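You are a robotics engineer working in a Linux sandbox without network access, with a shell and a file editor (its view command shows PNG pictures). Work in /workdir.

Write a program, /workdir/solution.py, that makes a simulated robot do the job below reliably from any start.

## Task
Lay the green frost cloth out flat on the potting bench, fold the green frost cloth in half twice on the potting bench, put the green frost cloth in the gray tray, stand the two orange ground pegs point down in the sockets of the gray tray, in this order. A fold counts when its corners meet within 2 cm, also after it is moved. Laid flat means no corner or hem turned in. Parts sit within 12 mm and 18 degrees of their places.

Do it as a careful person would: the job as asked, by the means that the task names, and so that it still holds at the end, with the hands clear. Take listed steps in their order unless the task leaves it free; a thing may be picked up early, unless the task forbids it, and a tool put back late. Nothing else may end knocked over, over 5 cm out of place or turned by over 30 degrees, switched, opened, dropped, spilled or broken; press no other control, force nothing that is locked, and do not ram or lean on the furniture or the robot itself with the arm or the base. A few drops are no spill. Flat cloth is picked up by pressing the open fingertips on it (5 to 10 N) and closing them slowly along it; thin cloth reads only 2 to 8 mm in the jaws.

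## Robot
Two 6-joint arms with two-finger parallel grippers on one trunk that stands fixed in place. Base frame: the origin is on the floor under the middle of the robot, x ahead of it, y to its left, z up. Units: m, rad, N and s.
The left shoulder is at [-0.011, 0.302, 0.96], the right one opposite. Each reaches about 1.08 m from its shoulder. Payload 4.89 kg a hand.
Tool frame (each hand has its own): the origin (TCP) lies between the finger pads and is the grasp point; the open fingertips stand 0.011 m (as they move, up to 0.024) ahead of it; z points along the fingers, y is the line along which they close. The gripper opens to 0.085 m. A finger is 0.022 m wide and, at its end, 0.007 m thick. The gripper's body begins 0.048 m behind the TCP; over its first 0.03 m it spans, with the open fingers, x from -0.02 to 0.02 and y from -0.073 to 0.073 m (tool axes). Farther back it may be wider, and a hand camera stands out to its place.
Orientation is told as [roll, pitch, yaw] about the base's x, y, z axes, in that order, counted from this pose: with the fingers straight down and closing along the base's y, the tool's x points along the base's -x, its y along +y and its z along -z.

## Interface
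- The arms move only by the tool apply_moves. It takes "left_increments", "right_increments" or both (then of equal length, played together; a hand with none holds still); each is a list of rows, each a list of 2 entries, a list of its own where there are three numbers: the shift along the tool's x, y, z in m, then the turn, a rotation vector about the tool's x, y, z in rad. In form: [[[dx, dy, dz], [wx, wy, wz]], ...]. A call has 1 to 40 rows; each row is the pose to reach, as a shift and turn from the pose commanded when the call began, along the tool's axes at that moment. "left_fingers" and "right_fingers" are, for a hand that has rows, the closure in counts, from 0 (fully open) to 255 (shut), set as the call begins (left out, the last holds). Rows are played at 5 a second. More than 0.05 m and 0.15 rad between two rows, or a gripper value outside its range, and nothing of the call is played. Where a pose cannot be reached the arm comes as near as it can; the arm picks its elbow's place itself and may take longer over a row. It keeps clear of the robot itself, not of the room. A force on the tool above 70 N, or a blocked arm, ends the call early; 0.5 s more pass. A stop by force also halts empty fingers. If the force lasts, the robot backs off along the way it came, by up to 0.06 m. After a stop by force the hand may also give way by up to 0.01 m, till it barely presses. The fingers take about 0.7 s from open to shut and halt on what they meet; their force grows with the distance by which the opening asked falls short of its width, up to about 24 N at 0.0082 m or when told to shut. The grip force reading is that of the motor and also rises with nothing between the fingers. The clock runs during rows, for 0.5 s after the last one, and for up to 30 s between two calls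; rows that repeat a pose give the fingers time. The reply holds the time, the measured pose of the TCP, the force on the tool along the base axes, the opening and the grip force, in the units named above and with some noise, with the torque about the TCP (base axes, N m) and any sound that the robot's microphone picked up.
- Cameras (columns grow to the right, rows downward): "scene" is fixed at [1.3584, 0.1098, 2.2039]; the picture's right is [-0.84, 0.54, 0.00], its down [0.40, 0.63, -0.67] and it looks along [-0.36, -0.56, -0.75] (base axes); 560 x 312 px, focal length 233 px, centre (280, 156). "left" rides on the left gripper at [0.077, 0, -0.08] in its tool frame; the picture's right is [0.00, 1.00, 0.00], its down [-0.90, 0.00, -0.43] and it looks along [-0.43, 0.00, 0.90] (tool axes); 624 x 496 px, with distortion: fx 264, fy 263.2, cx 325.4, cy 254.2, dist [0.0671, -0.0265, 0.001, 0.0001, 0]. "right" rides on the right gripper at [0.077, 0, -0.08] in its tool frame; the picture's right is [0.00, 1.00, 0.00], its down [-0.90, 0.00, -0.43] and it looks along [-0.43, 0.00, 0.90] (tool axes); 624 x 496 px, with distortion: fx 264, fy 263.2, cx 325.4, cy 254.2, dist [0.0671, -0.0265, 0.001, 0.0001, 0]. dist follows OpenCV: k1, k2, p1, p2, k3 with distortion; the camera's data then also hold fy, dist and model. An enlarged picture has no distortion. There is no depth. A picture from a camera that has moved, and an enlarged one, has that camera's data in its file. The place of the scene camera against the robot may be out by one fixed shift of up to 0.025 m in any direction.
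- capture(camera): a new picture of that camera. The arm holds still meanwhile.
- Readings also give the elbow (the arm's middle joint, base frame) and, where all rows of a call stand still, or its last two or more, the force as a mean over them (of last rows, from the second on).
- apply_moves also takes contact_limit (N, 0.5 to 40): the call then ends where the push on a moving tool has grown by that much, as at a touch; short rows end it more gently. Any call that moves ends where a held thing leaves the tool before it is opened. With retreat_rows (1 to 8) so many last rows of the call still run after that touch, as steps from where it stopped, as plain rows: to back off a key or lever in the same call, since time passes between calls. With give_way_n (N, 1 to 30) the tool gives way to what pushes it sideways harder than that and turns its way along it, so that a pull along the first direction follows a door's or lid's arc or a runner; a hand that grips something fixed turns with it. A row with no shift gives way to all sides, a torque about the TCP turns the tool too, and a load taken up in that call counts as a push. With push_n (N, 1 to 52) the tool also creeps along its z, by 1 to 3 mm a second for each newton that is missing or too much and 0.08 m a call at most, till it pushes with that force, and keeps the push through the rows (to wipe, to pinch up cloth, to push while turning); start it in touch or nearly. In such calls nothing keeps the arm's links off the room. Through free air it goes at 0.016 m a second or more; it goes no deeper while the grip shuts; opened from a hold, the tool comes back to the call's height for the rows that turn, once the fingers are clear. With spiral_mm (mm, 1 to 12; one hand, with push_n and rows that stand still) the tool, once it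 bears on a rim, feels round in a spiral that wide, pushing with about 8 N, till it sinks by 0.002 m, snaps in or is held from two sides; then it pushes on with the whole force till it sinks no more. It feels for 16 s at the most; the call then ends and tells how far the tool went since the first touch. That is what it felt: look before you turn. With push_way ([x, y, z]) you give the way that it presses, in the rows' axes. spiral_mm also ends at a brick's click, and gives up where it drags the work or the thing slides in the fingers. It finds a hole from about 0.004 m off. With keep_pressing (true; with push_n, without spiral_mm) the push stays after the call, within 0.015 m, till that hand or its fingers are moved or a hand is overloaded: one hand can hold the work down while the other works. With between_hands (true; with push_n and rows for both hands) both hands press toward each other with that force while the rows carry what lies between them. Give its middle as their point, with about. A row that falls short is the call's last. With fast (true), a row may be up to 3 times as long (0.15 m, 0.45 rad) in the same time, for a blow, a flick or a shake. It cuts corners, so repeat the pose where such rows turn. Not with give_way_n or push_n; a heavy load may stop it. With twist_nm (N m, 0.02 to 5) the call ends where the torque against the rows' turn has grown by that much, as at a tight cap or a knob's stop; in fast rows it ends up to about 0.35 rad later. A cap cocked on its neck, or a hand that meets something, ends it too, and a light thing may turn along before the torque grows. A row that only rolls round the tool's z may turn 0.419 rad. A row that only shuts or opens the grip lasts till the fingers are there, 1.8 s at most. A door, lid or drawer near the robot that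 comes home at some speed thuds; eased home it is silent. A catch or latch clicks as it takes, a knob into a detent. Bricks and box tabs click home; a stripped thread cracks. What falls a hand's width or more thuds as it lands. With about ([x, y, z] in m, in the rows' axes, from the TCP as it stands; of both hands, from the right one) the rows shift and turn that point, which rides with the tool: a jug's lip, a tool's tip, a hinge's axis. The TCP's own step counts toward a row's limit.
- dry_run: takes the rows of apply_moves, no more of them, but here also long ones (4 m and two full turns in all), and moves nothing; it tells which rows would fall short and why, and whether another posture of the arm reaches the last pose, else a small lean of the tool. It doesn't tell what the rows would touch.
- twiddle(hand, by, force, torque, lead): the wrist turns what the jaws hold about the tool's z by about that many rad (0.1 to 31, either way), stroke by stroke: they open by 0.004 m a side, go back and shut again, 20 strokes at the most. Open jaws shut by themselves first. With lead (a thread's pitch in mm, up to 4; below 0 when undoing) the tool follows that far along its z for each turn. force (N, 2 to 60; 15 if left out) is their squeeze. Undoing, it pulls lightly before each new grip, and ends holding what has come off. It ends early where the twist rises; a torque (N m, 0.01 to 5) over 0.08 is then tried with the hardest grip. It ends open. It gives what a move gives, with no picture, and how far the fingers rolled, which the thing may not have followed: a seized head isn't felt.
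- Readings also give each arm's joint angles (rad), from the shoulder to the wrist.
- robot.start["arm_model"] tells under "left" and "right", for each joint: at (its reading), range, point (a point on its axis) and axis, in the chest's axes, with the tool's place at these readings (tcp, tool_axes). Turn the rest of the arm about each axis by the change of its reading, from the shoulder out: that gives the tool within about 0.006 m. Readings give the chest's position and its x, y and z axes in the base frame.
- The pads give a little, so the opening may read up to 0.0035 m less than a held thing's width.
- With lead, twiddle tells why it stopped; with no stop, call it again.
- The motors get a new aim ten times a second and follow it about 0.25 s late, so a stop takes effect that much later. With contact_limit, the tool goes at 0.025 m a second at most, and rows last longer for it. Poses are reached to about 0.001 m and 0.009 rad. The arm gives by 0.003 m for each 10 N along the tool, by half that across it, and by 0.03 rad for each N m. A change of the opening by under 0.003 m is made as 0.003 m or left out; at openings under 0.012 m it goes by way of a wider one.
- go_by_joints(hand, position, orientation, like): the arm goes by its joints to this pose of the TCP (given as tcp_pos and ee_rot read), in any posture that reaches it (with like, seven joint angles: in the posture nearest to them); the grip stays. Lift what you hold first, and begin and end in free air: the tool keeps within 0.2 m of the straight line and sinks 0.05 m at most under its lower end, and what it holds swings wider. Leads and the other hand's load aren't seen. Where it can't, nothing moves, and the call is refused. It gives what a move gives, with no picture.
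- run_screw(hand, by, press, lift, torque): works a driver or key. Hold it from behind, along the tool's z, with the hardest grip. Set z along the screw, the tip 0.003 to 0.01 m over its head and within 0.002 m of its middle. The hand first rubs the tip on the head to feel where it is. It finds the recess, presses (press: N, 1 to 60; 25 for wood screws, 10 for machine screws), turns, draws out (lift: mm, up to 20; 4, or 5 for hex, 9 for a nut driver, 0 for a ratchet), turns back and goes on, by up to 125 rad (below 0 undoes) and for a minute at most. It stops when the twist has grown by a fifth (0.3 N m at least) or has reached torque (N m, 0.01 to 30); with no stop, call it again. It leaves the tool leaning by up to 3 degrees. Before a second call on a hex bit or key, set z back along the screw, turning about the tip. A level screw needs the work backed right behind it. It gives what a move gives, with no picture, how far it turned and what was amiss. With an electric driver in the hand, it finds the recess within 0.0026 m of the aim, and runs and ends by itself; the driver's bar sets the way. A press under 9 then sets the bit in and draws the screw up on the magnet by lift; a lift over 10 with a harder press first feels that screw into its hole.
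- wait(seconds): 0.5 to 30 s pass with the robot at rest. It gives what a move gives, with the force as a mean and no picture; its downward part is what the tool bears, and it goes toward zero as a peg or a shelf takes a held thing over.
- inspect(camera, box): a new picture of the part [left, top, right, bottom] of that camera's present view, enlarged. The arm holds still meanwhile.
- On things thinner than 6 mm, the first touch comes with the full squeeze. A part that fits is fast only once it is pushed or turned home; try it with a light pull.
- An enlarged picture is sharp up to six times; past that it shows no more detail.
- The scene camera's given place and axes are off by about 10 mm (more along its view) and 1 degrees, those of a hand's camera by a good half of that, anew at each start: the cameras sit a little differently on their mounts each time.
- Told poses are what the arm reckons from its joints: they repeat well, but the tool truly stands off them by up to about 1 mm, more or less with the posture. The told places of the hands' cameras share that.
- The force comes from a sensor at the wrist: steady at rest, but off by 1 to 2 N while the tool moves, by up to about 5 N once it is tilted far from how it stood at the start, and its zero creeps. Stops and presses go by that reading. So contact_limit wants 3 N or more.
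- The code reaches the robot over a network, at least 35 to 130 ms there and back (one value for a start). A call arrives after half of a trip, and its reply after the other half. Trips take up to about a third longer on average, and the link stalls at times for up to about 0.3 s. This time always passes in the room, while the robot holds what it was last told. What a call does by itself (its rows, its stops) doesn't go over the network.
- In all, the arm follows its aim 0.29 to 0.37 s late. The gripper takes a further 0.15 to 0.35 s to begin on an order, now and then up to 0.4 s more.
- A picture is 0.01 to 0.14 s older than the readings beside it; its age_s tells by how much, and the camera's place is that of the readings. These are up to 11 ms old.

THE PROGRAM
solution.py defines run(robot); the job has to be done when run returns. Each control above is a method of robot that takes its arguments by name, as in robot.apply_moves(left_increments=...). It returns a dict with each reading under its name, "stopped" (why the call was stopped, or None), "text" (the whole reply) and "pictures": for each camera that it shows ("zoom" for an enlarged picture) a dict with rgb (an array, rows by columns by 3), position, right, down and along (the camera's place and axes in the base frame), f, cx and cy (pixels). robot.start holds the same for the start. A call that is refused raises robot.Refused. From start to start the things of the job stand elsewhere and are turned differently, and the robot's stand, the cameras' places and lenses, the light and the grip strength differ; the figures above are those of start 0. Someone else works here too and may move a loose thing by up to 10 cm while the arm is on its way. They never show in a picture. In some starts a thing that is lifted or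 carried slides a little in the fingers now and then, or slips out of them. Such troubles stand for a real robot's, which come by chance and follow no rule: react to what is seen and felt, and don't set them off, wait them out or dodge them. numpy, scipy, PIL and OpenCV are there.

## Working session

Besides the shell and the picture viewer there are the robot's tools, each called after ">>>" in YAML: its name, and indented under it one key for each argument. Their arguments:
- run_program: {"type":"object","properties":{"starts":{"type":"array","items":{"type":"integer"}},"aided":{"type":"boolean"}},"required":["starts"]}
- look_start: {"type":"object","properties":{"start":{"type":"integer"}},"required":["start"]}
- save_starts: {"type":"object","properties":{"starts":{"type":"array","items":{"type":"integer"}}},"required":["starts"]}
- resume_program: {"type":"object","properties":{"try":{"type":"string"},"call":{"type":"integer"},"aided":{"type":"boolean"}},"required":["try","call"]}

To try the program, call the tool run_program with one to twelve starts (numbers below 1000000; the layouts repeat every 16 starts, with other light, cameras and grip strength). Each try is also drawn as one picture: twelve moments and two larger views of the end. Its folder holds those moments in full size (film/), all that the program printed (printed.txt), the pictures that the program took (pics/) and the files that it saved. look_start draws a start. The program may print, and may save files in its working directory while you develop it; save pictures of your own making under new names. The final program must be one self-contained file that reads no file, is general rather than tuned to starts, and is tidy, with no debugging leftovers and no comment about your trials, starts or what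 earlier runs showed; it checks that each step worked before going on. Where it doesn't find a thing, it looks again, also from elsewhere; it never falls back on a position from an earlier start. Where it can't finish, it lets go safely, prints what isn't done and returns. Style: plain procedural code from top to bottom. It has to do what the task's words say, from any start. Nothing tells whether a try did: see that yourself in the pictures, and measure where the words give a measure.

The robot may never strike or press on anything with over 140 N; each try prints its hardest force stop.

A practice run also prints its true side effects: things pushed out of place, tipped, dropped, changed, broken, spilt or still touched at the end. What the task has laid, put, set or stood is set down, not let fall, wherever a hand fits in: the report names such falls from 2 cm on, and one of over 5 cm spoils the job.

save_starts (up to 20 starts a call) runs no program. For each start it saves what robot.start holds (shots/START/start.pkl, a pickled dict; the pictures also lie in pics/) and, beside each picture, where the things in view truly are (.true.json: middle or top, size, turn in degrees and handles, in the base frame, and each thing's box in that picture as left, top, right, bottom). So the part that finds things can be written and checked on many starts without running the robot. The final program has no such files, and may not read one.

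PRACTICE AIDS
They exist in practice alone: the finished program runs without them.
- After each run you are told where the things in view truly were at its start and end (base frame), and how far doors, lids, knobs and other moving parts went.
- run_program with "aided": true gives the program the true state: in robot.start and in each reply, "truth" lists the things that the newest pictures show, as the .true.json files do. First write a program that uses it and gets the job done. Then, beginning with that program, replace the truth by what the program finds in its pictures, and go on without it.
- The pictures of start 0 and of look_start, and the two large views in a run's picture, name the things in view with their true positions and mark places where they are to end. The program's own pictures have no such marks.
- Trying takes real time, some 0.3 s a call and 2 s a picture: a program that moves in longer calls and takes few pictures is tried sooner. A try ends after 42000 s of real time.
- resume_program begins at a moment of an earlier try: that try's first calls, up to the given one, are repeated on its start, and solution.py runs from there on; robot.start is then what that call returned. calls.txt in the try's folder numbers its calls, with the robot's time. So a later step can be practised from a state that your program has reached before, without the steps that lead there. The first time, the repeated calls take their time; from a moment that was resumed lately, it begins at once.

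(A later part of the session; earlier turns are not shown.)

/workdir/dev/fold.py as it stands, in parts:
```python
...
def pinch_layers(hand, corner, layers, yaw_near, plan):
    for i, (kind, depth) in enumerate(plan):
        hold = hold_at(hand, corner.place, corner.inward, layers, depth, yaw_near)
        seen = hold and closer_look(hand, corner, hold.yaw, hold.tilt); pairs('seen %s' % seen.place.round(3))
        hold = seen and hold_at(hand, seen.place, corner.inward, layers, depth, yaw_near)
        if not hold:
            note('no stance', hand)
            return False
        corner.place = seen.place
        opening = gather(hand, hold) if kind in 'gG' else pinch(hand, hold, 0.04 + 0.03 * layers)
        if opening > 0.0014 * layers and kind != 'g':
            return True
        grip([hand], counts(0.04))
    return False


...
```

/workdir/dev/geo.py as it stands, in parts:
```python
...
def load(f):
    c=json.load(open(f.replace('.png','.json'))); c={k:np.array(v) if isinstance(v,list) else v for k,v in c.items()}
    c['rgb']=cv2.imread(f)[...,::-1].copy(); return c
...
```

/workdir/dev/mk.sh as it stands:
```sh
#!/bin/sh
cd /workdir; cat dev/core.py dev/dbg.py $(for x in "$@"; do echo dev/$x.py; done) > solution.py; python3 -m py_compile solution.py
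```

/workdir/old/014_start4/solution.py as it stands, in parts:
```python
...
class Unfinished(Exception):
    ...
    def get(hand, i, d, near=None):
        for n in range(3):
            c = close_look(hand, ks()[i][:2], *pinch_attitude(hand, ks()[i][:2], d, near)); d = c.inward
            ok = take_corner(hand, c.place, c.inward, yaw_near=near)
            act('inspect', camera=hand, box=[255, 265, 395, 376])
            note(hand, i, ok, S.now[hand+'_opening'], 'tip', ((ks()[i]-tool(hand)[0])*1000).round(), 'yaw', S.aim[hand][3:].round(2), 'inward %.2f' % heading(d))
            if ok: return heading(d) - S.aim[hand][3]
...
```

```bash
cd /workdir; cat dev/flat.py
```

```text
def corners_within(view, line):
    """The outline's corners, but for those that the view's own border makes."""
    inside = cv2.erode(view.shown.astype(np.uint8), np.ones((21, 21)), borderValue=0)
    return [c for c in (corners_of(line) if line is not None else [])
            if inside[tuple(np.clip((c.place - view.corner) / view.cell, 0, len(inside) - 1).astype(int)[::-1])]]


def blunt_corner(line, inward):
    """The outline's outermost point against a direction, taken for a corner that is turned in."""
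    return SimpleNamespace(place=line[np.argmin(line @ inward)], inward=unit(inward), merit=-4.0)


def closer_look(hand, corner, yaw, tilt):
    """A corner as it shows from close above it, or None."""
    above = (*(np.array([*corner.place, 0.0]) - 0.125 * attitude(yaw, tilt)[:, 2]), yaw, tilt, 0.0)
    move(**{hand: [lift(hand, 0.12), above]}, step=SWIFT, fingers=0, settle=1)
    view = zoom(hand, corner.place, 0.07, cell=0.0005)
    line = outline_of(view, green_of(view))
    shown('close', view, line)
    if line is None or np.linalg.norm(line - corner.place, axis=1).min() > 0.03:
        return None
    alike = [c for c in corners_within(view, line) if np.linalg.norm(c.place - corner.place) < 0.035 and c.inward @ corner.inward > 0.7]
    blunt = blunt_corner(line[np.linalg.norm(line - corner.place, axis=1) < 0.035], corner.inward)
    return max(alike + [blunt], key=lambda c: c.merit)


def pick_corner(hand, corner, yaw_near=None):
    """Look at a corner from close by and pinch it. A thin grip may hold the mere tip, so it is taken anew once."""
    depth, raised = 0.016, False
    for _ in range(4):
        hold = hold_at(hand, corner.place, corner.inward, 1, depth, yaw_near)
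        corner = hold and closer_look(hand, corner, hold.yaw, hold.tilt)
        hold = corner and hold_at(hand, corner.place, corner.inward, 1, depth, yaw_near)
        if not hold:
            note('   no stance', hand, corner and corner.place)
            return False
        opening = pinch(hand, hold)
        if opening > (0.00135 if raised else 0.00175):
            return True
        raised = opening > 0.0008
        depth = 0.015 if raised else min(depth + 0.005, 0.026)
        grip([hand], counts(0.04))
    return False


def slide(hand, start, shift, closing=RIGHTWARD, level=0.0):
    """Press the shut fingertips on something that lies about so high and draw it along."""
    stance = pinch_attitude(hand, [start + shift, start], closing, level=level)
    if stance:
        move(**{hand: [lift(hand, 0.14)] + [standing(start, level + z, 0.0, *stance, 0.0) for z in (0.08, 0.015)]}, fingers=255)
        move(**{hand: [standing(start, -0.004, 0.0, *stance, 0.0)]}, step=0.012, options={"contact_limit": 4})
        move(**{hand: [(None, None, S.aim[hand][2] - 0.002), (*(S.aim[hand][:2] + shift),)]}, step=0.02, settle=1)
        note('   slide', start.round(3), shift.round(3), S.now[hand + '_force'])
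        move(**{hand: [lift(hand, 0.12)]})


def turn_out(corner):
    """Stroke outward with one slanting fingertip just above the cloth, which opens a corner that lies turned in."""
    hold = hold_at("right", corner.place, corner.inward, 1, 0.04)

    def stroke(run, height):
        return standing(corner.place + run * corner.inward, height, 0.045, hold.yaw, hold.tilt, -0.45 * hold.side)

    move(right=[lift("right", 0.1), stroke(0.035, 0.07), stroke(0.035, 0.012)], fingers=counts(0.045))
    move(right=[stroke(0.035, -0.004)], step=0.012, options={"contact_limit": 4})
    level = S.aim["right"][2] - stroke(0.035, 0.0)[2] + 0.0025
    move(right=[stroke(0.035, level), stroke(-0.04, level), stroke(-0.045, 0.03), stroke(-0.02, 0.08)], step=0.012)
    note('   turn out', corner.place.round(3), round(level, 4))


def let_go(*hands, opening=0.06):
    grip(hands, counts(opening), rows=3)
    move(**{h: [(None, None, S.aim[h][2] + 0.1)] for h in hands})


# ------------------------------------------------- the cloth in both hands

def by_hem(left, across, span, way):
    """Ways for the hands that hold a hem from its left end on, through (distance ahead, height, the cloth's slope)."""
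    ahead, ways = np.array([-across[1], across[0]]), {h: [] for h in HANDS}
    for forward, height, slope in way:
        for hand, side in zip(HANDS, (-1, 1)):
            square = round(np.cos(S.turn[hand]))
            yaw = heading(across) + S.turn[hand] + side * abs(square) * np.arctan(np.cos(slope))
            tilt = -side * square * np.arcsin(np.sin(slope) / np.sqrt(2))
            roll = -0.35 * np.cos(yaw) if hand == "left" and not square else 0.0
            run = span / 2 + side * (span / 2 - 0.01 * np.cos(slope) ** 2)
            swing = side * across * APART[hand] * np.cos(slope) ** 2 * (span < 0.2)
            ways[hand].append(tips_at(left + forward * ahead + run * across, height, *leaning(yaw, tilt, roll, swing)))
    return ways


def carry(span, way, **options):
    """Lead the held hem, square to the bench, through (x, height, the cloth's slope)."""
    return move(**by_hem(np.array([0.0, SIDE - 0.02 * (span < 0.378)]), RIGHTWARD, span, way), **options)


def both_hold():
    return all(holds(h) for h in HANDS)


def hang(slope, longest):
    """Lift the cloth in both hands, turn it square to the bench and draw it taut; tells the hands' distance or None."""
    left, right = (tips_of(h)[:2] for h in HANDS)
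    span, top = np.linalg.norm(right - left) - 0.03, [(-0.17, LONG + 0.02, PLUMB)]
    move(**by_hem(left, unit(right - left), span, [(0.0, 0.07, (3 * slope + PLUMB) / 4)]), step=0.04)
    if both_hold() and carry(span, top):
        carry(longest, top, step=0.003 if slope else 0.0012, options={"contact_limit": 3})
        span = np.linalg.norm(tips_of("left") - tips_of("right")) - 0.003
        note('span %.3f' % span, [(S.now[h + '_opening'], near(h), round(np.degrees(S.aim[h][3]))) for h in HANDS], S.now['right_force']); scene('hang', 0.25, 0.42)
        return span if both_hold() else None
    return None


def drop_of(span):
    """How far the cloth hangs down when it is held by a long hem or by a short one."""
    return SHORT if span > 0.378 else LONG


def trailing(start, travel, drop, low):
    """The way of a hem that lays the cloth hanging from it on the bench, touching down at a shallow angle."""
    runs = np.linspace(0, abs(travel), 9)
    heights = np.maximum(low, drop - np.interp(runs, (0, 0.05, 0.12, 0.205, 0.305, 0.6), (0.008, 0.026, 0.053, 0.118, 0.224, 0.65)))
    bends = np.minimum(2.4 * runs, np.interp(heights, (0.012, 0.07, 0.15, 0.26), (1.38, 1.0, 0.6, 0.33)))
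    return [*zip(start + np.sign(travel) * runs, heights, PLUMB + np.sign(travel) * bends)]


def lay(span, start, end, low):
    """Lay the hanging cloth on the bench from one x to another, and bring the held hem down there."""
    drop = drop_of(span)
    return (carry(span, [(start, drop + 0.02, PLUMB)], settle=4)
            and carry(span, trailing(start, end - start, drop, low) + [(end, low, PLUMB + 1.38 * np.sign(end - start))],
                      step=0.025, settle=1))


# ------------------------------------------------------------- laying flat

def usable(corner):
    x, y = corner.place
    return EDGE + 0.012 < x < 0.22 and -0.76 < y < -0.165 and hold_at("right", corner.place, corner.inward, 1, 0.04)


def comb(span):
    """Let the cloth down before the bench and draw it over the edge, which strokes its lower hem straight."""
    end = min(FAR, farthest("left", SIDE, 0.03, 0.65))
    carry(span, [(EDGE - 0.045, SHORT + 0.03, PLUMB)], settle=4)
    carry(span, [(EDGE - 0.045, min(0.3, end - EDGE - 0.05), PLUMB), (end - 0.08, 0.08, 2.5), (end, 0.025, 2.9)], step=0.025, settle=1)


def trailing_tips():
    """The corners of the cloth that lies before the left hand which the right may take next, the best first."""
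    line = overview()
    tips = [c for c in corners_of(line) if c.inward[0] < -0.3 and c.merit > -4]
    farthest_out = blunt_corner(line, [-1.0, 0.0])
    tips += [farthest_out] * all(np.linalg.norm(c.place - farthest_out.place) > 0.03 for c in tips)
    tips = [c for c in tips if c.place[0] > EDGE + 0.07 and usable(c)]
    note('tips', [(c.place.round(3), round(c.merit, 1)) for c in tips])
    return sorted(tips, key=lambda c: -np.clip(c.merit, -2.0, -0.5) - 10 * c.place[1])[:2]


def next_corner(span, triangle):
    """Lay the cloth down toward the robot and move the right hand on to a corner that trails next to the left one."""
    start = min(farthest("left", SIDE - 0.02, 0.29 if triangle else LONG, 1.6), farthest("right", SIDE, 0.0, 0.2) + 0.045, 0.1)
    if triangle:
        carry(span, [(min(start, 0.01), 0.315, PLUMB)], settle=4)
        carry(span, [(min(start, 0.01) - 0.14, 0.215, 1.25), (-0.235, 0.05, 0.6)], step=0.025)
    else:
        lay(span, start, -0.25, 0.05)
    if not both_hold():
        return False
    let_go("right")
    move(left=[(-0.27, -0.185) if triangle else (-0.29, -0.2) if start > 0.03 else (-0.36, -0.15)])
    S.turn = {"left": max(S.turn["left"] - np.pi, -1.25), "right": 0.0}
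    tips = trailing_tips() if holds("left") else []
    for tip in tips:
        if pick_corner("right", tip, -1.0):
            if S.now["right_opening"] < 0.0025 or tip is tips[-1]:
                return True
            let_go("right")
    return False


def spread(slope, longest):
    """With two corners in the hands, go on to a hem, the long one if it may be; True if the cloth was laid out by it."""
    span, fresh = hang(slope, longest), slope != PLUMB
    if span and not (fresh and span > 0.378):
        span, fresh = next_corner(span, not fresh) and hang(np.pi, 0.58), False
    if span and span > LONG + 0.015:
        span = next_corner(span, True) and hang(np.pi, 0.58)
    if not span or span > LONG + 0.015:
        return False
    if fresh and span > 0.39:
        comb(span)
    else:
        lay(span, EDGE + 0.01, min(0.05, farthest("left", SIDE - 0.02, 0.01, 0.5)), 0.09)
    scene('away', 0.05, 0.36)
    if not both_hold():
        return False
    let_go(*HANDS, opening=0.07)
    return True


def watch_edge():
    """The outline and corners of what lies on the bench by its front edge, as the left hand sees them."""
    view = zoom("left", (-0.16, -0.28), 0.16)
    line = outline_of(view, green_of(view) * (view.x > EDGE + 0.003))
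    shown('tail', view)
    return line, corners_within(view, line)


def take_tail():
    """Draw the cloth that hangs from the right hand over the bench's edge, and take its last corner in the left."""
    crossing, aside = np.array([EDGE, -0.235]), along(-0.9)
    for height in (0.38, 0.27):
        park("left")
        move(right=[(None, None, 0.32, None, 0, 0), (-0.2, -0.3, 0.62, 0.9), (*(crossing - 0.05 * DRAG),)], settle=4)
        move(right=[(None, None, height), (*(crossing + (height - 0.04) * DRAG), 0.24)], step=0.03)
        if not holds("right"):
            return False
        move(left=[eye_pose("left", (-0.25, -0.1, 0.3), 0.0, 0.0)], step=SWIFT, fingers=0, settle=1)
        for _ in range(6):
            line = watch_edge()[0]
            if line is None or line[:, 0].min() > EDGE + 0.025:
                break
            pull = 0.022 if line[:, 0].min() > EDGE + 0.006 else 0.045
            move(right=[(*(S.aim["right"][:3] + pull * np.array([*DRAG, 0.3])),)], step=0.02, settle=1)
        reach, height = min(np.linalg.norm(S.aim["right"][:2] - crossing), 0.46), S.aim["right"][2] - 0.05
        for more in (0.0, 0.06):
            move(right=[(*(crossing + (reach + more) * aside), height, 0.65)])
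            tail = min(watch_edge()[1], key=lambda c: c.place @ DRAG - 0.012 * max(c.merit, -3), default=None)
            note('tail', tail and (tail.place.round(3), round(tail.merit, 1)), near('right'))
            if not holds("right"):
                return False
            if tail and tail.place[0] > EDGE + 0.012 and -0.335 < tail.place[1] < -0.165:
                if pick_corner("left", tail, 0.8):
                    return True
                break
    move(right=[(None, None, 0.06)])
    let_go("right")
    return False


def take_hem(hem):
    """Take the near hem's left and right corner in the two hands, or else nothing."""
    left, right = hem
    way = heading(right.place - left.place)
    if not pick_corner("right", right, way + np.pi / 4):
        return False
    if clearance({"left": (*left.place, 0.12, 0.8, 0.3, 0.0)}) < 0.21:
        move(right=[tips_at(tips_of("right")[:2], 0.02, S.aim["right"][3], -0.55)])
    if not pick_corner("left", left, 0.8):
        let_go("right")
        return False
    S.turn = {"left": np.pi * round((S.aim["left"][3] - way + np.pi / 4) / np.pi), "right": 0.0}
    return True


def box_of(line):
    """The outline's near left, far left, far right and near right corners."""
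    return np.array([line[np.argmax(line @ way)] for way in ([-1, 1], [1, 1], [1, -1], [-1, -1])])


def area_of(line):
    return cross(line, np.roll(line, -1, 0)).sum() / 2


def four_corners(line):
    """Where the outline's four sides would meet, in the order of its box, and how far the cloth keeps from there."""
    corners = []
    for outward in ([-1, 1], [1, 1], [1, -1], [-1, -1]):
        onward = np.roll(line, -np.argmax(line @ outward), 0)
        (p, a), (q, b) = ((side[35:65].mean(0), unit((side[65:95] - side[35:65]).mean(0))) for side in (onward, onward[::-1]))
        tip = p + a * cross(q - p, b) / cross(a, b) if abs(a @ b) < 0.3 else onward[0] + 0.03 * unit(outward)
        gaps = np.linalg.norm(line - tip, axis=1)
        corners.append(SimpleNamespace(tip=tip, gap=gaps.min(), place=line[gaps.argmin()], inward=-unit(outward)))
    return corners


def tidy_up(line, stroked):
    """If the cloth lies open by a long hem, turn out a corner or draw it away from the bench's edge; True if so."""
    box = box_of(line)
    far, lags = box[1:3], FAR - box[1:3, 0]
    if not (LONG - 0.06 < far[0, 1] - far[1, 1] < LONG + 0.02 and area_of(line) > -0.85 * area_of(box)):
        return False
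    overhangs = line[:, 0].min() < EDGE + 0.014
    ears = [c for c in four_corners(line) if c.gap > 0.011 and not times_in(stroked, c.place) and usable(c)]
    aside = np.clip(SIDE + 0.005 - LONG / 2 - far[:, 1].mean(), -0.03, 0.03)
    if ears and len(stroked) < 5 and (overhangs or area_of(line) > 0.92 * SHORT * LONG):
        stroked.append(ears[0].place)
        turn_out(ears[0])
    elif overhangs and lags.min() > 0.03:
        middle = line[np.argmin(np.linalg.norm(line - far.mean(0), axis=1))]
        slide("right", middle - [0.03, 0.0], np.array([lags.min() - 0.01, aside]))
    elif overhangs and lags.max() > 0.004:
        side = lags.argmax()
        slide("right", far[side] + [-0.025, 0.025 if side else -0.025], np.array([min(lags[side] + 0.012, 0.06), aside / 2]))
    else:
        return False
    return True


def near_hem(line):
    """The two ends of the outline's near side, be they sound corners or not; None if they make no hem."""
    ends = []
    for inward in ([1.0, -1.0], [1.0, 1.0]):
        blunt = blunt_corner(line, inward)
        ends.append(max([blunt] + [c for c in corners_of(line) if np.linalg.norm(c.place - blunt.place) < 0.025
                                   and c.inward @ blunt.inward > 0.8], key=lambda c: c.merit))
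    hem = ends[1].place - ends[0].place
    return ends if 0.27 < -hem[1] < LONG + 0.02 and abs(hem[0]) < 0.15 else None


def draw_off_board(hem):
    """If a hem's left corner lies on the board, draw the hem to the right by its other corner."""
    left, right = hem
    if left.place[1] < -0.168 or not usable(right):
        return False
    slide("right", right.place + 0.035 * right.inward, (left.place[1] + 0.21) * RIGHTWARD)
    return True


def dent_of(line):
    """How far the outline strays from four straight sides."""
    box = np.array([c.tip for c in four_corners(line)])
    return np.abs([cross(line - a, unit(b - a)) for a, b in zip(box, np.roll(box, 1, 0))]).min(0).max()


def lies_flat(line):
    box = box_of(line)
    return (area_of(line) > 0.965 * SHORT * LONG and max(c.gap for c in four_corners(line)) <= 0.011 and dent_of(line) < 0.016
            and np.linalg.norm(box[0] - box[3]) > LONG - 0.03 and box[0, 1] > -0.3 and box[:, 0].min() > EDGE + 0.008)


def lies_folded(line):
    return area_of(line) < 0.58 * SHORT * LONG and len(line) > 600 and dent_of(line) < 0.02 and max(c.gap for c in four_corners(line)) < 0.025


def take_any(line, tried):
    """Take the likeliest corner in the right hand, or else any part of the cloth's edge; of folds, the top layer."""
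    corner = max(filter(usable, corners_of(line)), key=lambda c: c.merit - 3 * times_in(tried, c.place), default=None)
    if corner and times_in(tried, corner.place) < 2:
        tried.append(corner.place)
        if lies_folded(line):
            pinch("right", hold_at("right", corner.place + 0.02 * corner.inward, corner.inward, 1, 0.035), roll=0.0)
        else:
            pick_corner("right", corner)
        return
    sides = np.roll(line, -8, 0) - np.roll(line, 8, 0)
    edge = [SimpleNamespace(place=place, inward=along(heading(side) + np.pi / 2)) for place, side in zip(line[::20], sides[::20])]
    edge.sort(key=lambda e: times_in(tried, e.place) - np.linalg.norm(e.place - line.mean(0)))
    spot = next(filter(usable, edge), None)
    if spot is None:
        raise Unfinished("the cloth lies out of reach")
    tried.append(spot.place)
    gather("right", hold_at("right", spot.place, spot.inward, 1, 0.04))


def times_in(tried, place):
    return sum(np.linalg.norm(place - earlier) < 0.015 for earlier in tried)


def clear_hands():
    """Put down what the left hand holds, unless the right holds it too, and get that hand out of the way."""
    if both_hold():
        let_go("left")
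    elif holds("left"):
        park("right")
        y = next((y for y in (-0.33, -0.28) if clearance({"left": (-0.17, y, 0.56, 0, 0, 0)}) > 0.19), -0.24)
        move(left=[(None, None, 0.3, None, 0, 0), (-0.17, y, 0.56, 0.0)], settle=2)
        move(left=[(None, None, 0.25), (min(0.0, farthest("left", y, 0.0, 0.5)), y, 0.05)], step=0.035)
        let_go("left")
    park("left")


def lay_flat():
    """Open the cloth till it lies flat with a long hem toward the robot; tells its outline."""
    tried, stroked, laid, passes = [], [], False, 0
    for _ in range(60):
        clear_hands()
        if not holds("right"):
            line = overview()
            note('area %.2f' % (area_of(line) / SHORT / LONG), *(['gaps', [round(c.gap * 1000) for c in four_corners(line)], 'dent %.0f' % (dent_of(line) * 1000), 'T', D.truth and D.truth['lies_open']] if area_of(line) > 0.8 * SHORT * LONG else []))
            if lies_flat(line):
                return line
            if S.now['time'] - D.t0 > D.cap: raise Unfinished('slow')
            if tidy_up(line, stroked):
                continue
            hem = near_hem(line) if area_of(line) > (0.35 if laid else 0.55) * SHORT * LONG and not lies_folded(line) else None
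            stroked, passes = [], passes + 1
            if hem and passes < 6 and draw_off_board(hem):
                continue
            if hem and passes < 6 and all(map(usable, hem)):
                laid = not take_hem(hem) or spread(0.0, np.linalg.norm(hem[0].place - hem[1].place) + 0.04)
                continue
            take_any(line, tried)
        laid, passes = False, 0
        if holds("right") and take_tail():
            S.turn = {h: np.pi / 2 for h in HANDS}
            laid = spread(PLUMB, 0.6)
    raise Unfinished("the cloth does not lie flat")
```

```bash
cd /workdir; cat dev/dbg.py; cat dev/pegs.py; cat dev/fold_1h.py | sed -n 30,75p; cat dev/s.sh dev/v.sh dev/ed.py
```

```text
# ---- development hooks
import os, re, time, pickle
T0 = time.time(); D = SimpleNamespace(k=0, truth=None)
N = int((re.findall(r'start(\d+)', os.getcwd()) or ['7'])[-1])
np.set_printoptions(suppress=True, linewidth=200)
def note(*a):
    with open('log.txt', 'a') as f: print('%5.0f' % S.now['time'], *a, file=f)
_act = act
def act(name, **args):
    r = _act(name, **args)
    for x in r.get('truth') or []:
        if x['name'] == 'green frost cloth': D.truth = x
    if r.get('stopped') and 'as much as was asked' not in r['stopped']: note('  STOP', r['stopped'][:110])
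    D.text = r.get('text', '')
    return r
_move = move
def move(*a, **k):
    ok = _move(*a, **k)
    if not ok and not S.now['stopped']: note('  SHORT', {h: (tool(h)[0].round(2), np.array(k[h][-1])) for h in HANDS if h in k}, [l for l in D.text.split('\n') if 'row' in l or 'reach' in l][:2])
    return ok
def ks():
    return np.array([to_bench(p) for p in D.truth['own_corners']])
def truth(tag=''):
    if D.truth: note(tag, 'open', D.truth['lies_open'], str((ks()*1000).round().astype(int).tolist()).replace(' ', ''))
def keep(tag, rgb):
    D.k += 1; cv2.imwrite('%02d_%s.jpg' % (D.k, tag), rgb[..., ::-1], [cv2.IMWRITE_JPEG_QUALITY, 90])
def shown(tag, view, line=None, marks=()):
    im = view.rgb.copy(); c = lambda p: tuple(((np.array(p[:2])-view.corner)/view.cell).round().astype(int))
    if D.truth:
        for i, q in enumerate(ks()): cv2.circle(im, c(q), 7, (255, 255, 0), 2)
    for q in marks: cv2.drawMarker(im, c(q), (255, 0, 0), cv2.MARKER_CROSS, 16, 2)
    if tag.startswith('over'): im = im[40:-40, 20:-110]; truth(tag)
    keep(tag, im.transpose(1, 0, 2)[::-1, ::-1].copy())
def scene(tag, z=0.15, half=0.42):
    c = S.robot.start['pictures'].get('scene') or S.robot.capture(camera='scene')['pictures']['scene']
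    d = S.origin + S.axes @ [-0.08, -0.42, z] - c['position']; Dz = d @ c['along']
    u = c['cx'] + c['f']*(d @ c['right'])/Dz; v = c['cy'] + c['f']*(d @ c['down'])/Dz; s = c['f']*half/Dz
    keep(tag, act('inspect', camera='scene', box=[int(max(0, u-1.1*s)), int(max(0, v-s)), int(min(560, u+1.1*s)), int(min(312, v+s))])['pictures']['zoom']['rgb']); truth(tag)
def boot(robot, fresh=False):
    """survey once per start number, cached for resumed runs"""
    f = '/workdir/dev/cal/%d.pkl' % N
    if os.path.exists(f) and not fresh:
        c = pickle.load(open(f, 'rb')); S.robot = robot; S.now = robot.start if 'left_tcp_pos' in robot.start else robot.wait(seconds=0.5)
        S.lens, S.fix, S.mount = c['lens'], c['fix'], c['mount']; set_frame(c['origin'], c['yaw'])
    else:
        if 'left' not in robot.start.get('pictures', {}):
            robot.start['pictures'] = {h: robot.capture(camera=h)['pictures'][h] for h in HANDS + ('scene',)}
        wake(robot); survey(); cache()
def cache():
    note('frame', S.origin.round(4), np.degrees(heading(S.axes[:, 0])).round(2))
    os.makedirs('/workdir/dev/cal', exist_ok=True)
    pickle.dump(dict(lens=S.lens, fix=S.fix, mount=S.mount, origin=S.origin, yaw=heading(S.axes[:, 0])), open('/workdir/dev/cal/%d.pkl' % N, 'wb'))
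def exp():
    n = int(open('/workdir/dev/exp.txt').read()); open('/workdir/dev/exp.txt', 'w').write(str(n+1)); return n
def tips(hand, i=None):
    act('inspect', camera=hand, box=[255, 265, 395, 376])
    K = ks() - tool(hand)[0]; near = np.argsort(np.linalg.norm(K, axis=1))[:2]
    note(hand, 'open', S.now[hand+'_opening'], {int(i): (K[i]*1000).round().astype(int).tolist() for i in near if np.linalg.norm(K[i]) < 0.08})
def scene2(tag, p, half):
    c = S.scenecam = getattr(S, 'scenecam', None) or S.robot.start['pictures'].get('scene') or S.robot.capture(camera='scene')['pictures']['scene']
    d = S.origin + S.axes @ p - c['position']; Dz = d @ c['along']
    u = c['cx'] + c['f']*(d @ c['right'])/Dz; v = c['cy'] + c['f']*(d @ c['down'])/Dz; s = c['f']*half/Dz
    keep(tag, act('inspect', camera='scene', box=[int(max(0, u-s)), int(max(0, v-s)), int(min(560, u+s)), int(min(312, v+s))])['pictures']['zoom']['rgb']); truth(tag)
def near(hand):
    if not D.truth: return ''
    K = np.linalg.norm(ks() - tool(hand)[0], axis=1); return 'k%d %.0f' % (K.argmin(), K.min()*1000)
def pairs(tag):
    if not D.truth: return
    K = ks(); note(tag, 'K', str((K*1000).round().astype(int).tolist()).replace(' ', ''), 'd', (np.linalg.norm(K-np.roll(K, -1, 0), axis=1)*1000).round())
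def look(hand, p, half=0.06, tag='z', h=0.17, z=0.002):
    move(**{hand: [lift(hand, 0.12), eye_pose(hand, (p[0], p[1], h), 0.0, -0.2)]}, fingers=0, settle=1)
    v = zoom(hand, p[:2], half, z, cell=half / 150); shown(tag, v); return v
def spread_of(tag):
    if not D.truth: return
    K = ks(); note(tag, 'K', str((K*1000).round().astype(int).tolist()).replace(' ', ''), 'max3 %.0f max2 %.0f' % (cdist(K, K).max()*1000, cdist(K[:, :2], K[:, :2]).max()*1000))


# -------------------------------------------------------------------- pegs

PEG = 0.096


def neck_of(peg):
    return peg.place - (PEG / 2 - 0.033) * peg.way


def peg_grip(hand, peg, height, slant=0.6, skew=0.0):
    """The pose that takes a lying peg just under its head, the fingers slanting toward its point."""
    bearing = bearing_to(hand, peg.place)
    yaw = bearing + np.clip(wrap(heading(-peg.way) + skew - bearing), -2.7, 2.7)
    return standing(neck_of(peg), height, 0.014, yaw, -slant, 0.0)


def draw_clear(hand, peg, tray):
    """If a peg lies too near the tray for the fingers, draw it away; True if so."""
    turn = np.array([along(tray.yaw), along(tray.yaw + np.pi / 2)])
    neck = turn @ (neck_of(peg) - tray.middle)
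    away = neck - np.clip(neck, (-0.143, -0.122), (0.143, 0.122))
    lack = (0.07 if away[0] < 0 else 0.045) - np.linalg.norm(away)
    if lack < 0 or not away.any():
        return False
    way = unit(away) @ turn
    slide(hand, neck_of(peg), (lack + 0.014) * way, along(heading(way) + np.pi / 2), 0.035)
    return True


def pick_peg(hand, peg, tray):
    """Look at a peg from close by and grip it; tells how it slants in the tool, or None."""
    above = eye_pose(hand, (*peg.place, 0.24), peg_grip(hand, peg, 0.0)[3], -0.25)
    move(**{hand: [lift(hand, 0.15), above]}, fingers=counts(0.036), settle=1)
    view = zoom(hand, peg.place, 0.08, 0.025, 0.0006)
    shown('peg', view)
    peg = min(pegs_in(view), key=lambda p: np.linalg.norm(p.place - peg.place), default=None)
    if peg is None or draw_clear(hand, peg, tray):
        return None
    stances = [(slant, skew) for skew in (0.0, 0.2, -0.2, 0.4, -0.4, 0.55, -0.55) for slant in (0.6, 0.5, 0.75)]
    stance = next((s for s in stances if within_reach(hand, peg_grip(hand, peg, 0.01, *s))
                   and can_go(hand, *(peg_grip(hand, peg, z, *s) for z in (0.09, 0.01)))), None)
    if stance is None:
        note('peg no stance', hand, peg.place.round(3), peg.way.round(2))
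        return None
    move(**{hand: [peg_grip(hand, peg, z, *stance) for z in (0.09, 0.06)]})
    move(**{hand: [peg_grip(hand, peg, -0.01, *stance)]}, step=0.01, options={"contact_limit": 4})
    level = tool(hand)[0][2] - peg_grip(hand, peg, 0.0, *stance)[2]
    rise(hand, [0.0025, 0.0025])
    if level < 0.021:
        grip([hand], 255)
    note('peg grip', hand, stance, peg.place.round(3), peg.way.round(2), 'level %.4f' % level, S.now[hand + "_opening"])
    held = 0.008 < S.now[hand + "_opening"] < 0.018
    rise(hand, [0.0] * 3 * (not held) + [0.01, 0.04, 0.08], **{hand + "_fingers": 255 if held else counts(0.036)})
    return stance[0] if holds(hand) else None


def peg_point(slant):
    """Where the point of a peg that is held at a slant is, in the tool's axes."""
    return np.array([-0.007, 0, 0.021]) + 0.071 * np.array([np.cos(slant), 0, np.sin(slant)])


def peg_upright(socket, height, yaw, slant):
    """The pose that has the held peg upright, its point at a height over a socket."""
    return (*(np.array([*socket, height]) - attitude(yaw, np.pi / 2 - slant) @ peg_point(slant)), yaw, np.pi / 2 - slant, 0.0)


def slant_seen(hand, slant):
    """The held peg's slant as the hand's camera shows it, which differs if it has slid round in the fingers."""
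    place, axes = tool(hand)
    slants = np.arange(slant - 0.4, 1.7, 0.01)
    points = place + np.array([[peg_point(s) + [0, y, 0] for y in np.linspace(-0.003, 0.003, 7)] for s in slants]) @ axes.T
    picture = snap(hand); keep('hand', picture['rgb'])
    rgb = cv2.remap(np.ascontiguousarray(picture["rgb"]), project(picture, S.fix[hand], points).astype(np.float32), None, cv2.INTER_LINEAR)
    orange = orange_of(SimpleNamespace(rgb=rgb, shown=1)).max(1)
    seen = slants[np.argmax(orange > max(0.45, (orange[:5].mean() + orange.max()) / 2))]
    note('slant', slant, seen)
    return seen - np.clip(seen - slant, -0.06, 0.06)


def seat_peg(hand, slant, socket):
    """Bring the held peg upright over a socket, lower it till it rests there and let it go."""
    yaws = np.arange(-3, 17) / 10
    spans = np.array([arm_span(hand, np.array(p[:3]), attitude(*p[3:]))[0] for p in (peg_upright(socket, 0.0, y, slant) for y in yaws)])
    yaw = yaws[np.argmin(np.abs(yaws) + 100 * np.maximum(0, np.abs(spans - 0.53) - 0.24))]
    move(**{hand: [lift(hand, 0.2), peg_upright(socket, RIM + 0.08, yaw, slant)]})
    for _ in range(3):
        move(**{hand: [peg_upright(socket, RIM + 0.03, yaw, slant)]}, settle=1)
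        if not holds(hand):
            return
        slant = slant_seen(hand, slant)
        rings = [(merit - 3 * np.linalg.norm(place - socket), *place) for place, merit in rings_in(zoom(hand, socket, 0.06, RIM, 0.0006))
                 if merit > 0.75]
        note('ring', yaw, rings and (np.array(max(rings)[1:]) - socket).round(4))
        socket = np.array(max(rings)[1:]) if rings else socket
        move(**{hand: [peg_upright(socket, RIM + 0.02, yaw, slant)]})
        move(**{hand: [peg_upright(socket, 0.0, yaw, slant)]}, step=0.01, options={"contact_limit": 4})
        place, axes = tool(hand)
        note('seated', (place + axes @ peg_point(slant)).round(4), S.now[hand + "_opening"])
        if (place + axes @ peg_point(slant))[2] < RIM - 0.025:
            break
    grip([hand], counts(0.045))
    move(**{hand: [(*(place - 0.05 * axes[:, 2]),), (None, None, 0.22, None, 0.3)]})


def look_at_kit(sockets, wide):
    """The sockets that are still empty, and the pegs that lie about."""
    park("right")
    middle = np.mean(sockets, axis=0)
    eye, half = ((middle[0] - 0.07, middle[1] - 0.1, 0.55), 0.45) if wide else ((middle[0] - 0.1, middle[1], 0.36), 0.24)
    move(left=[lift("left", 0.2), eye_pose("left", eye, 0.0, -0.1)], fingers=0, settle=1)
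    picture = enlarged("left", middle, half, 0.025)
    heads = [orange_of(top_view(picture, S.fix["left"], socket, 0.016, 0.1, 0.001)) for socket in sockets]
    view = top_view(picture, S.fix["left"], middle, half, 0.025, 0.001); shown('kit', view)
    note('heads', [(head > 0.5).mean().round(2) for head in heads])
    return [socket for socket, head in zip(sockets, heads) if (head > 0.5).mean() < 0.12], pegs_in(view)


def hands_for(peg):
    """The hands that may take a peg, the one that does so with more ease first."""
    def hardship(hand):
        poses = [peg_grip(hand, peg, height) for height in (0.0, 0.15)]
        return (max(arm_span(hand, np.array(pose[:3]), attitude(*pose[3:]))[0] for pose in poses) - 0.77
                + any(clearance({hand: pose, other(hand): parked(other(hand))}) < 0.2 for pose in poses))

    hands = sorted(HANDS, key=lambda hand: max(hardship(hand), 0))
    return hands[:1 + (hardship(hands[1]) < 0.06)]


def stand_pegs():
    park("right")
    tray, pegs, misses = find_tray(), True, 0
    for _ in range(14):
        empty, pegs = look_at_kit(tray.sockets, wide=not pegs)
        if not empty:
            return
        if pegs:
            peg = sorted(pegs, key=lambda p: -p.place[1])[misses // 4 % len(pegs)]
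            hand = (hands_for(peg) * 2)[misses // 2 % 2]
            park(other(hand))
            slant = pick_peg(hand, peg, tray)
            misses = 0 if slant else misses + 1
            if slant:
                seat_peg(hand, slant, empty[0])
    raise Unfinished("the pegs do not both stand in the sockets")
    park("left")
    return True


def second_fold(line):
    """Gather the strip's right end, draw it clear of the tray, turn it over onto the left end and sweep its hem out."""
    for depth in (0.056, 0.06, 0.066):
        near_left, far_left, far_right, near_right = (c.tip for c in four_corners(line))
        start, end = near_right + 0.105 * unit(far_right - near_right), near_left + 0.105 * unit(far_left - near_left)
        hold = hold_at("right", start, along(heading(far_right - near_right) + np.pi / 2), 2, depth, yaw_near=0.0)
        if gather("right", hold) > 0.005 or depth > 0.065:
            break
        let_go("right")
        line = overview()
    length, way, drag = np.linalg.norm(end - start), unit(end - start), max(0.0, end[1] + 0.24)
    arc = ((depth, 0.014, 0.1), (0.06, 0.045, 0.15), (0.1, 0.11, 0.2), (0.17, 0.16, 0.0), (0.26, 0.17, -0.3), (0.33, 0.13, -0.55),
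           (length - 0.064, 0.07, -0.75), (length - 0.044, 0.03, -0.75), (length - 0.004, 0.035, -0.75), (length - 0.004, 0.15, -0.75))
    poses = [tips_at(start + (run - drag) * way, height, heading(way) - np.pi / 2, 0.0, roll) for run, height, roll in arc]
    move(right=poses[:-2], step=0.025, settle=1)
    note('F2 held', tips_of('right').round(3), S.now['right_opening'], 'end', (end - drag * way).round(3)); scene2('low', [-0.13, -0.34, 0.03], 0.18)
    grip(["right"], counts(0.04), rows=3)
    move(right=poses[-2:], step=0.02)
    return True


def into_tray(line):
    """Gather the packet by its four corners, hang it over the tray and lay it in."""
    corner, _, opposite, _ = box_of(line)
    size, inward = np.linalg.norm(opposite - corner), unit(opposite - corner)
    park("right")
    tray = find_tray()
    hand = min(HANDS, key=lambda h: np.linalg.norm(tray.middle + (0.11, 0.09) - S.shoulder[h][:2]))
    park(other(hand))
    hold = hold_at(hand, corner, inward, 4, 0.045, yaw_near=bearing_to(hand, corner) - 0.9)
    gather(hand, hold)
    note('grip', hand, hold.yaw, size)
    way = along(tray.yaw + np.arctan2(SHORT / 2, LONG / 2))
    yaw, far, drop = hold.yaw + wrap(heading(way) - heading(inward)), tray.middle + size / 2 * way, size - 0.018
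    move(**{hand: [tips_at(corner + run * inward, height, hold.yaw, 0.0) for run, height in ((0.06, 0.06), (0.14, 0.2), (0.13, 0.35))]
            + [tips_at(far + 0.015 * way, 0.35, yaw, 0.0)]}, step=0.035, settle=4)
    spread_of('hung')
    slope = (-0.015, drop + 0.01), (0.03, drop - 0.01), (0.09, drop - 0.045), (0.18, drop - 0.13), (size - 0.062, 0.08), (size - 0.052, 0.035)
    move(**{hand: [tips_at(far - run * way, height, yaw, 0.0) for run, height in slope]}, step=0.02, settle=1)
    let_go(hand, opening=0.05)
    look(hand, tray.middle, 0.17, 'tray', 0.37, 0.02); spread_of('tray')
    return True
#!/bin/sh
# s.sh RUN starts... : one-line story per start
r=$1; shift; for s in "$@"; do echo "== $s"; grep -E "${P:-gather|pinch|span|STOP|slide|area|turn out|FLAT|F1|F2|tray|UNFIN|PEGS|SHORT|no stance}" /workdir/runs/${r}_start$s/log.txt | grep -vE "${X:-zzzz}" | sed -E 's/np.float64//g; s/array//g; s/ +/ /g; s/gather /g/; s/pinch //; s/ \[[-0-9, ]*\] 0\./ 0./; s/STOP stopped in row [0-9]+ //; s/the held thing left.*/lost/; s/the force on the tool.*/FORCE/; s/left/L/g; s/right/R/g; s/0\.00/./g; s/span (0\.[0-9]+).*/SPAN \1/; s/slide .*/slide/; s/turn out .*/plough/; s/, /,/g; s/ 0\.0[0-9]+ / /; s/area 0/A/; s/box [^ ]* //; s/SHORT.*row [0-9]+: (.{25}).*/SHORT \1/' | cut -c1-${W:-110} | tr -d '\n' | sed -E 's/ ([0-9]+) ([A-Za-z(])/;\1 \2/g'; echo; done
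#!/bin/sh
# v.sh RUNGLOB pattern cols height : equal-height montage
cd /workdir; python3 - "$@" <<'P'
import sys, glob, re, os, cv2, numpy as np
run, pat, cols, H = sys.argv[1], sys.argv[2], int(sys.argv[3]), int(sys.argv[4])
ds = sorted(glob.glob('runs/%s_start*' % run), key=lambda d: (d[:8], int(re.search(r'start(\d+)', d).group(1))))
if len(sys.argv) > 5: ds = [d for d in ds if re.search(r'start(\d+)', d).group(1) in sys.argv[5].split(',')]
rows = []
for d in ds:
    ims = []
    for f in sorted(glob.glob(d+'/*.jpg')):
        if re.search(pat, os.path.basename(f)):
            im = cv2.imread(f); im = cv2.resize(im, (im.shape[1]*H//im.shape[0], H), interpolation=cv2.INTER_AREA)
            cv2.putText(im, d[5:8]+'/'+f.split('_start')[1][:-4], (3, 13), 0, 0.42, (0, 255, 255), 1); ims.append(im)
    rows.append(ims)
if cols < 0: rows = [sum(rows, [])]; cols = -cols
rows = [np.hstack(r[i:i+cols]) for r in rows for i in range(0, len(r), cols)]
W = max(r.shape[1] for r in rows)
out = np.vstack([np.pad(r, ((0, 0), (0, W-r.shape[1]), (0, 0))) for r in rows]); cv2.imwrite('dev/m.png', out); print(out.shape)
P
def sub(f, a, b, n=1):
    f = '/workdir/dev/%s.py' % f; s = open(f).read(); assert s.count(a) >= 1, (f, a[:60]); open(f, 'w').write(s.replace(a, b) if n == 0 else s.replace(a, b, n))
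def cut(f, start, end, new):
    f = '/workdir/dev/%s.py' % f; s = open(f).read(); i = s.index(start); j = s.index(end, i) if end else len(s); open(f, 'w').write(s[:i] + new + s[j:])
```

```bash
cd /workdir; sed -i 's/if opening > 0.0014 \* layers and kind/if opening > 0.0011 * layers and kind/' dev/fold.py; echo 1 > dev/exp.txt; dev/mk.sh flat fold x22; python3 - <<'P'
import json,glob
f=sorted(glob.glob('/workdir/shots/*/pics/*scene*.true.json')+glob.glob('/workdir/shots/*/*scene*.true.json'))[0]
d=json.load(open(f)); d=d if isinstance(d,list) else d.get('things',d)
print([x for x in d if 'cloth' in x['name']])
P
```

```text
[{'name': 'green frost cloth', 'centre': [0.709, -0.462, 0.825], 'corners': [[0.822, -0.528, 0.829], [0.64, -0.33, 0.81], [0.603, -0.456, 0.816], [0.76, -0.623, 0.819]], 'top_z': 0.891, 'own_corners': [[0.666, -0.348, 0.801], [0.603, -0.456, 0.816], [0.807, -0.57, 0.801], [0.782, -0.418, 0.804]], 'lies_open': 0.2, 'box': [293, 183, 335, 207]}]
```

>>> resume_program:
  try: "059_start7"
  call: 211
  aided: true

```text
start 7: the program ran to its end; ended at 454 s after 40 calls; force stops 0; side effects: none; picture: runs/067_start7/film.png
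truly, at the start (base frame, m): green frost cloth middle [0.577, -0.203, 0.823], its own corners [[0.554, -0.091, 0.801], [0.471, -0.19, 0.806], [0.66, -0.313, 0.801], [0.695, -0.164, 0.801]], 23% lying open; gray tray top [0.714, 0.2, 0.817], turned -90.0 degrees; orange ground peg middle [0.487, 0.268, 0.82], turned 180.0 degrees; orange ground peg middle [0.487, 0.132, 0.82], turned 0.0 degrees; frost kit board middle [0.662, 0.2, 0.806], turned -90.0 degrees; gray tray middle [0.701, 0.2, 0.838], turned -90.0 degrees; small spray bottle middle [0.77, -0.585, 0.912], turned 110.0 degrees
truly, at the end (base frame, m): green frost cloth middle [0.566, -0.11, 0.804], its own corners [[0.441, -0.028, 0.801], [0.457, -0.043, 0.811], [0.467, -0.03, 0.801], [0.462, -0.025, 0.81]], 27% lying open; gray tray top [0.714, 0.2, 0.817], turned -90.0 degrees; orange ground peg middle [0.487, 0.268, 0.82], turned 180.0 degrees; orange ground peg middle [0.487, 0.132, 0.82], turned 0.0 degrees; gray tray middle [0.701, 0.2, 0.838], turned -90.0 degrees; frost kit board middle [0.662, 0.2, 0.806], turned -90.0 degrees; grow bag rim middle [0.629, 0.936, 0.993]
```

```bash
cd /workdir; cut -c1-200 runs/067_start7/log.txt; dev/v.sh 067 'held|hang|out|back|rel|p2|low' 4 300
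```

```text
  395 over open 0.5 [[-231,-196,20],[-232,-187,15],[-219,-632,1],[-216,-624,13]]
  395 F1 K [[-231,-196,20],[-232,-187,15],[-219,-632,1],[-216,-624,13]] d [ 10. 445.  15. 428.]
  399 seen [-0.228 -0.182] K [[-231,-196,20],[-232,-187,15],[-219,-632,1],[-216,-624,13]] d [ 10. 445.  15. 428.]
  409    pinch left 0.016 0.0029 k0 11
  411 held open 0.5 [[-235,-193,31],[-229,-194,24],[-216,-631,1],[-214,-622,13]]
  414 seen [-0.06 -0.17] K [[-236,-193,31],[-229,-194,24],[-216,-631,1],[-214,-622,13]] d [ 10. 438.  15. 430.]
  421    pinch right 0.016 0.0024 k1 159
  427 hang open 0.04 [[-171,-184,488],[-170,-203,488],[-166,-236,42],[-177,-231,52]]
  435 out open 0.26 [[-40,-185,298],[-34,-202,298],[-243,-230,1],[-244,-230,14]]
  439 back open 0.26 [[-108,-193,139],[-118,-210,137],[-243,-230,1],[-244,-230,14]]
  439 low [-0.2596 -0.2398] [-0.2455 -0.4077]
  439 look K [[-108,-193,139],[-118,-210,137],[-243,-230,1],[-244,-230,14]] d [ 20. 186.  13. 188.]
  442 [array([-0.238, -0.261,  0.017]), array([-0.227, -0.384,  0.015])]
  442 rel open 0.26 [[-223,-238,35],[-233,-253,27],[-244,-230,1],[-240,-232,16]]
  451 over open 0.27 [[-270,-228,1],[-254,-243,11],[-244,-230,1],[-249,-225,10]]
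  451 F2 K [[-270,-228,1],[-254,-243,11],[-244,-230,1],[-249,-225,10]] max3 26 max2 26
(600, 2152, 3)
```

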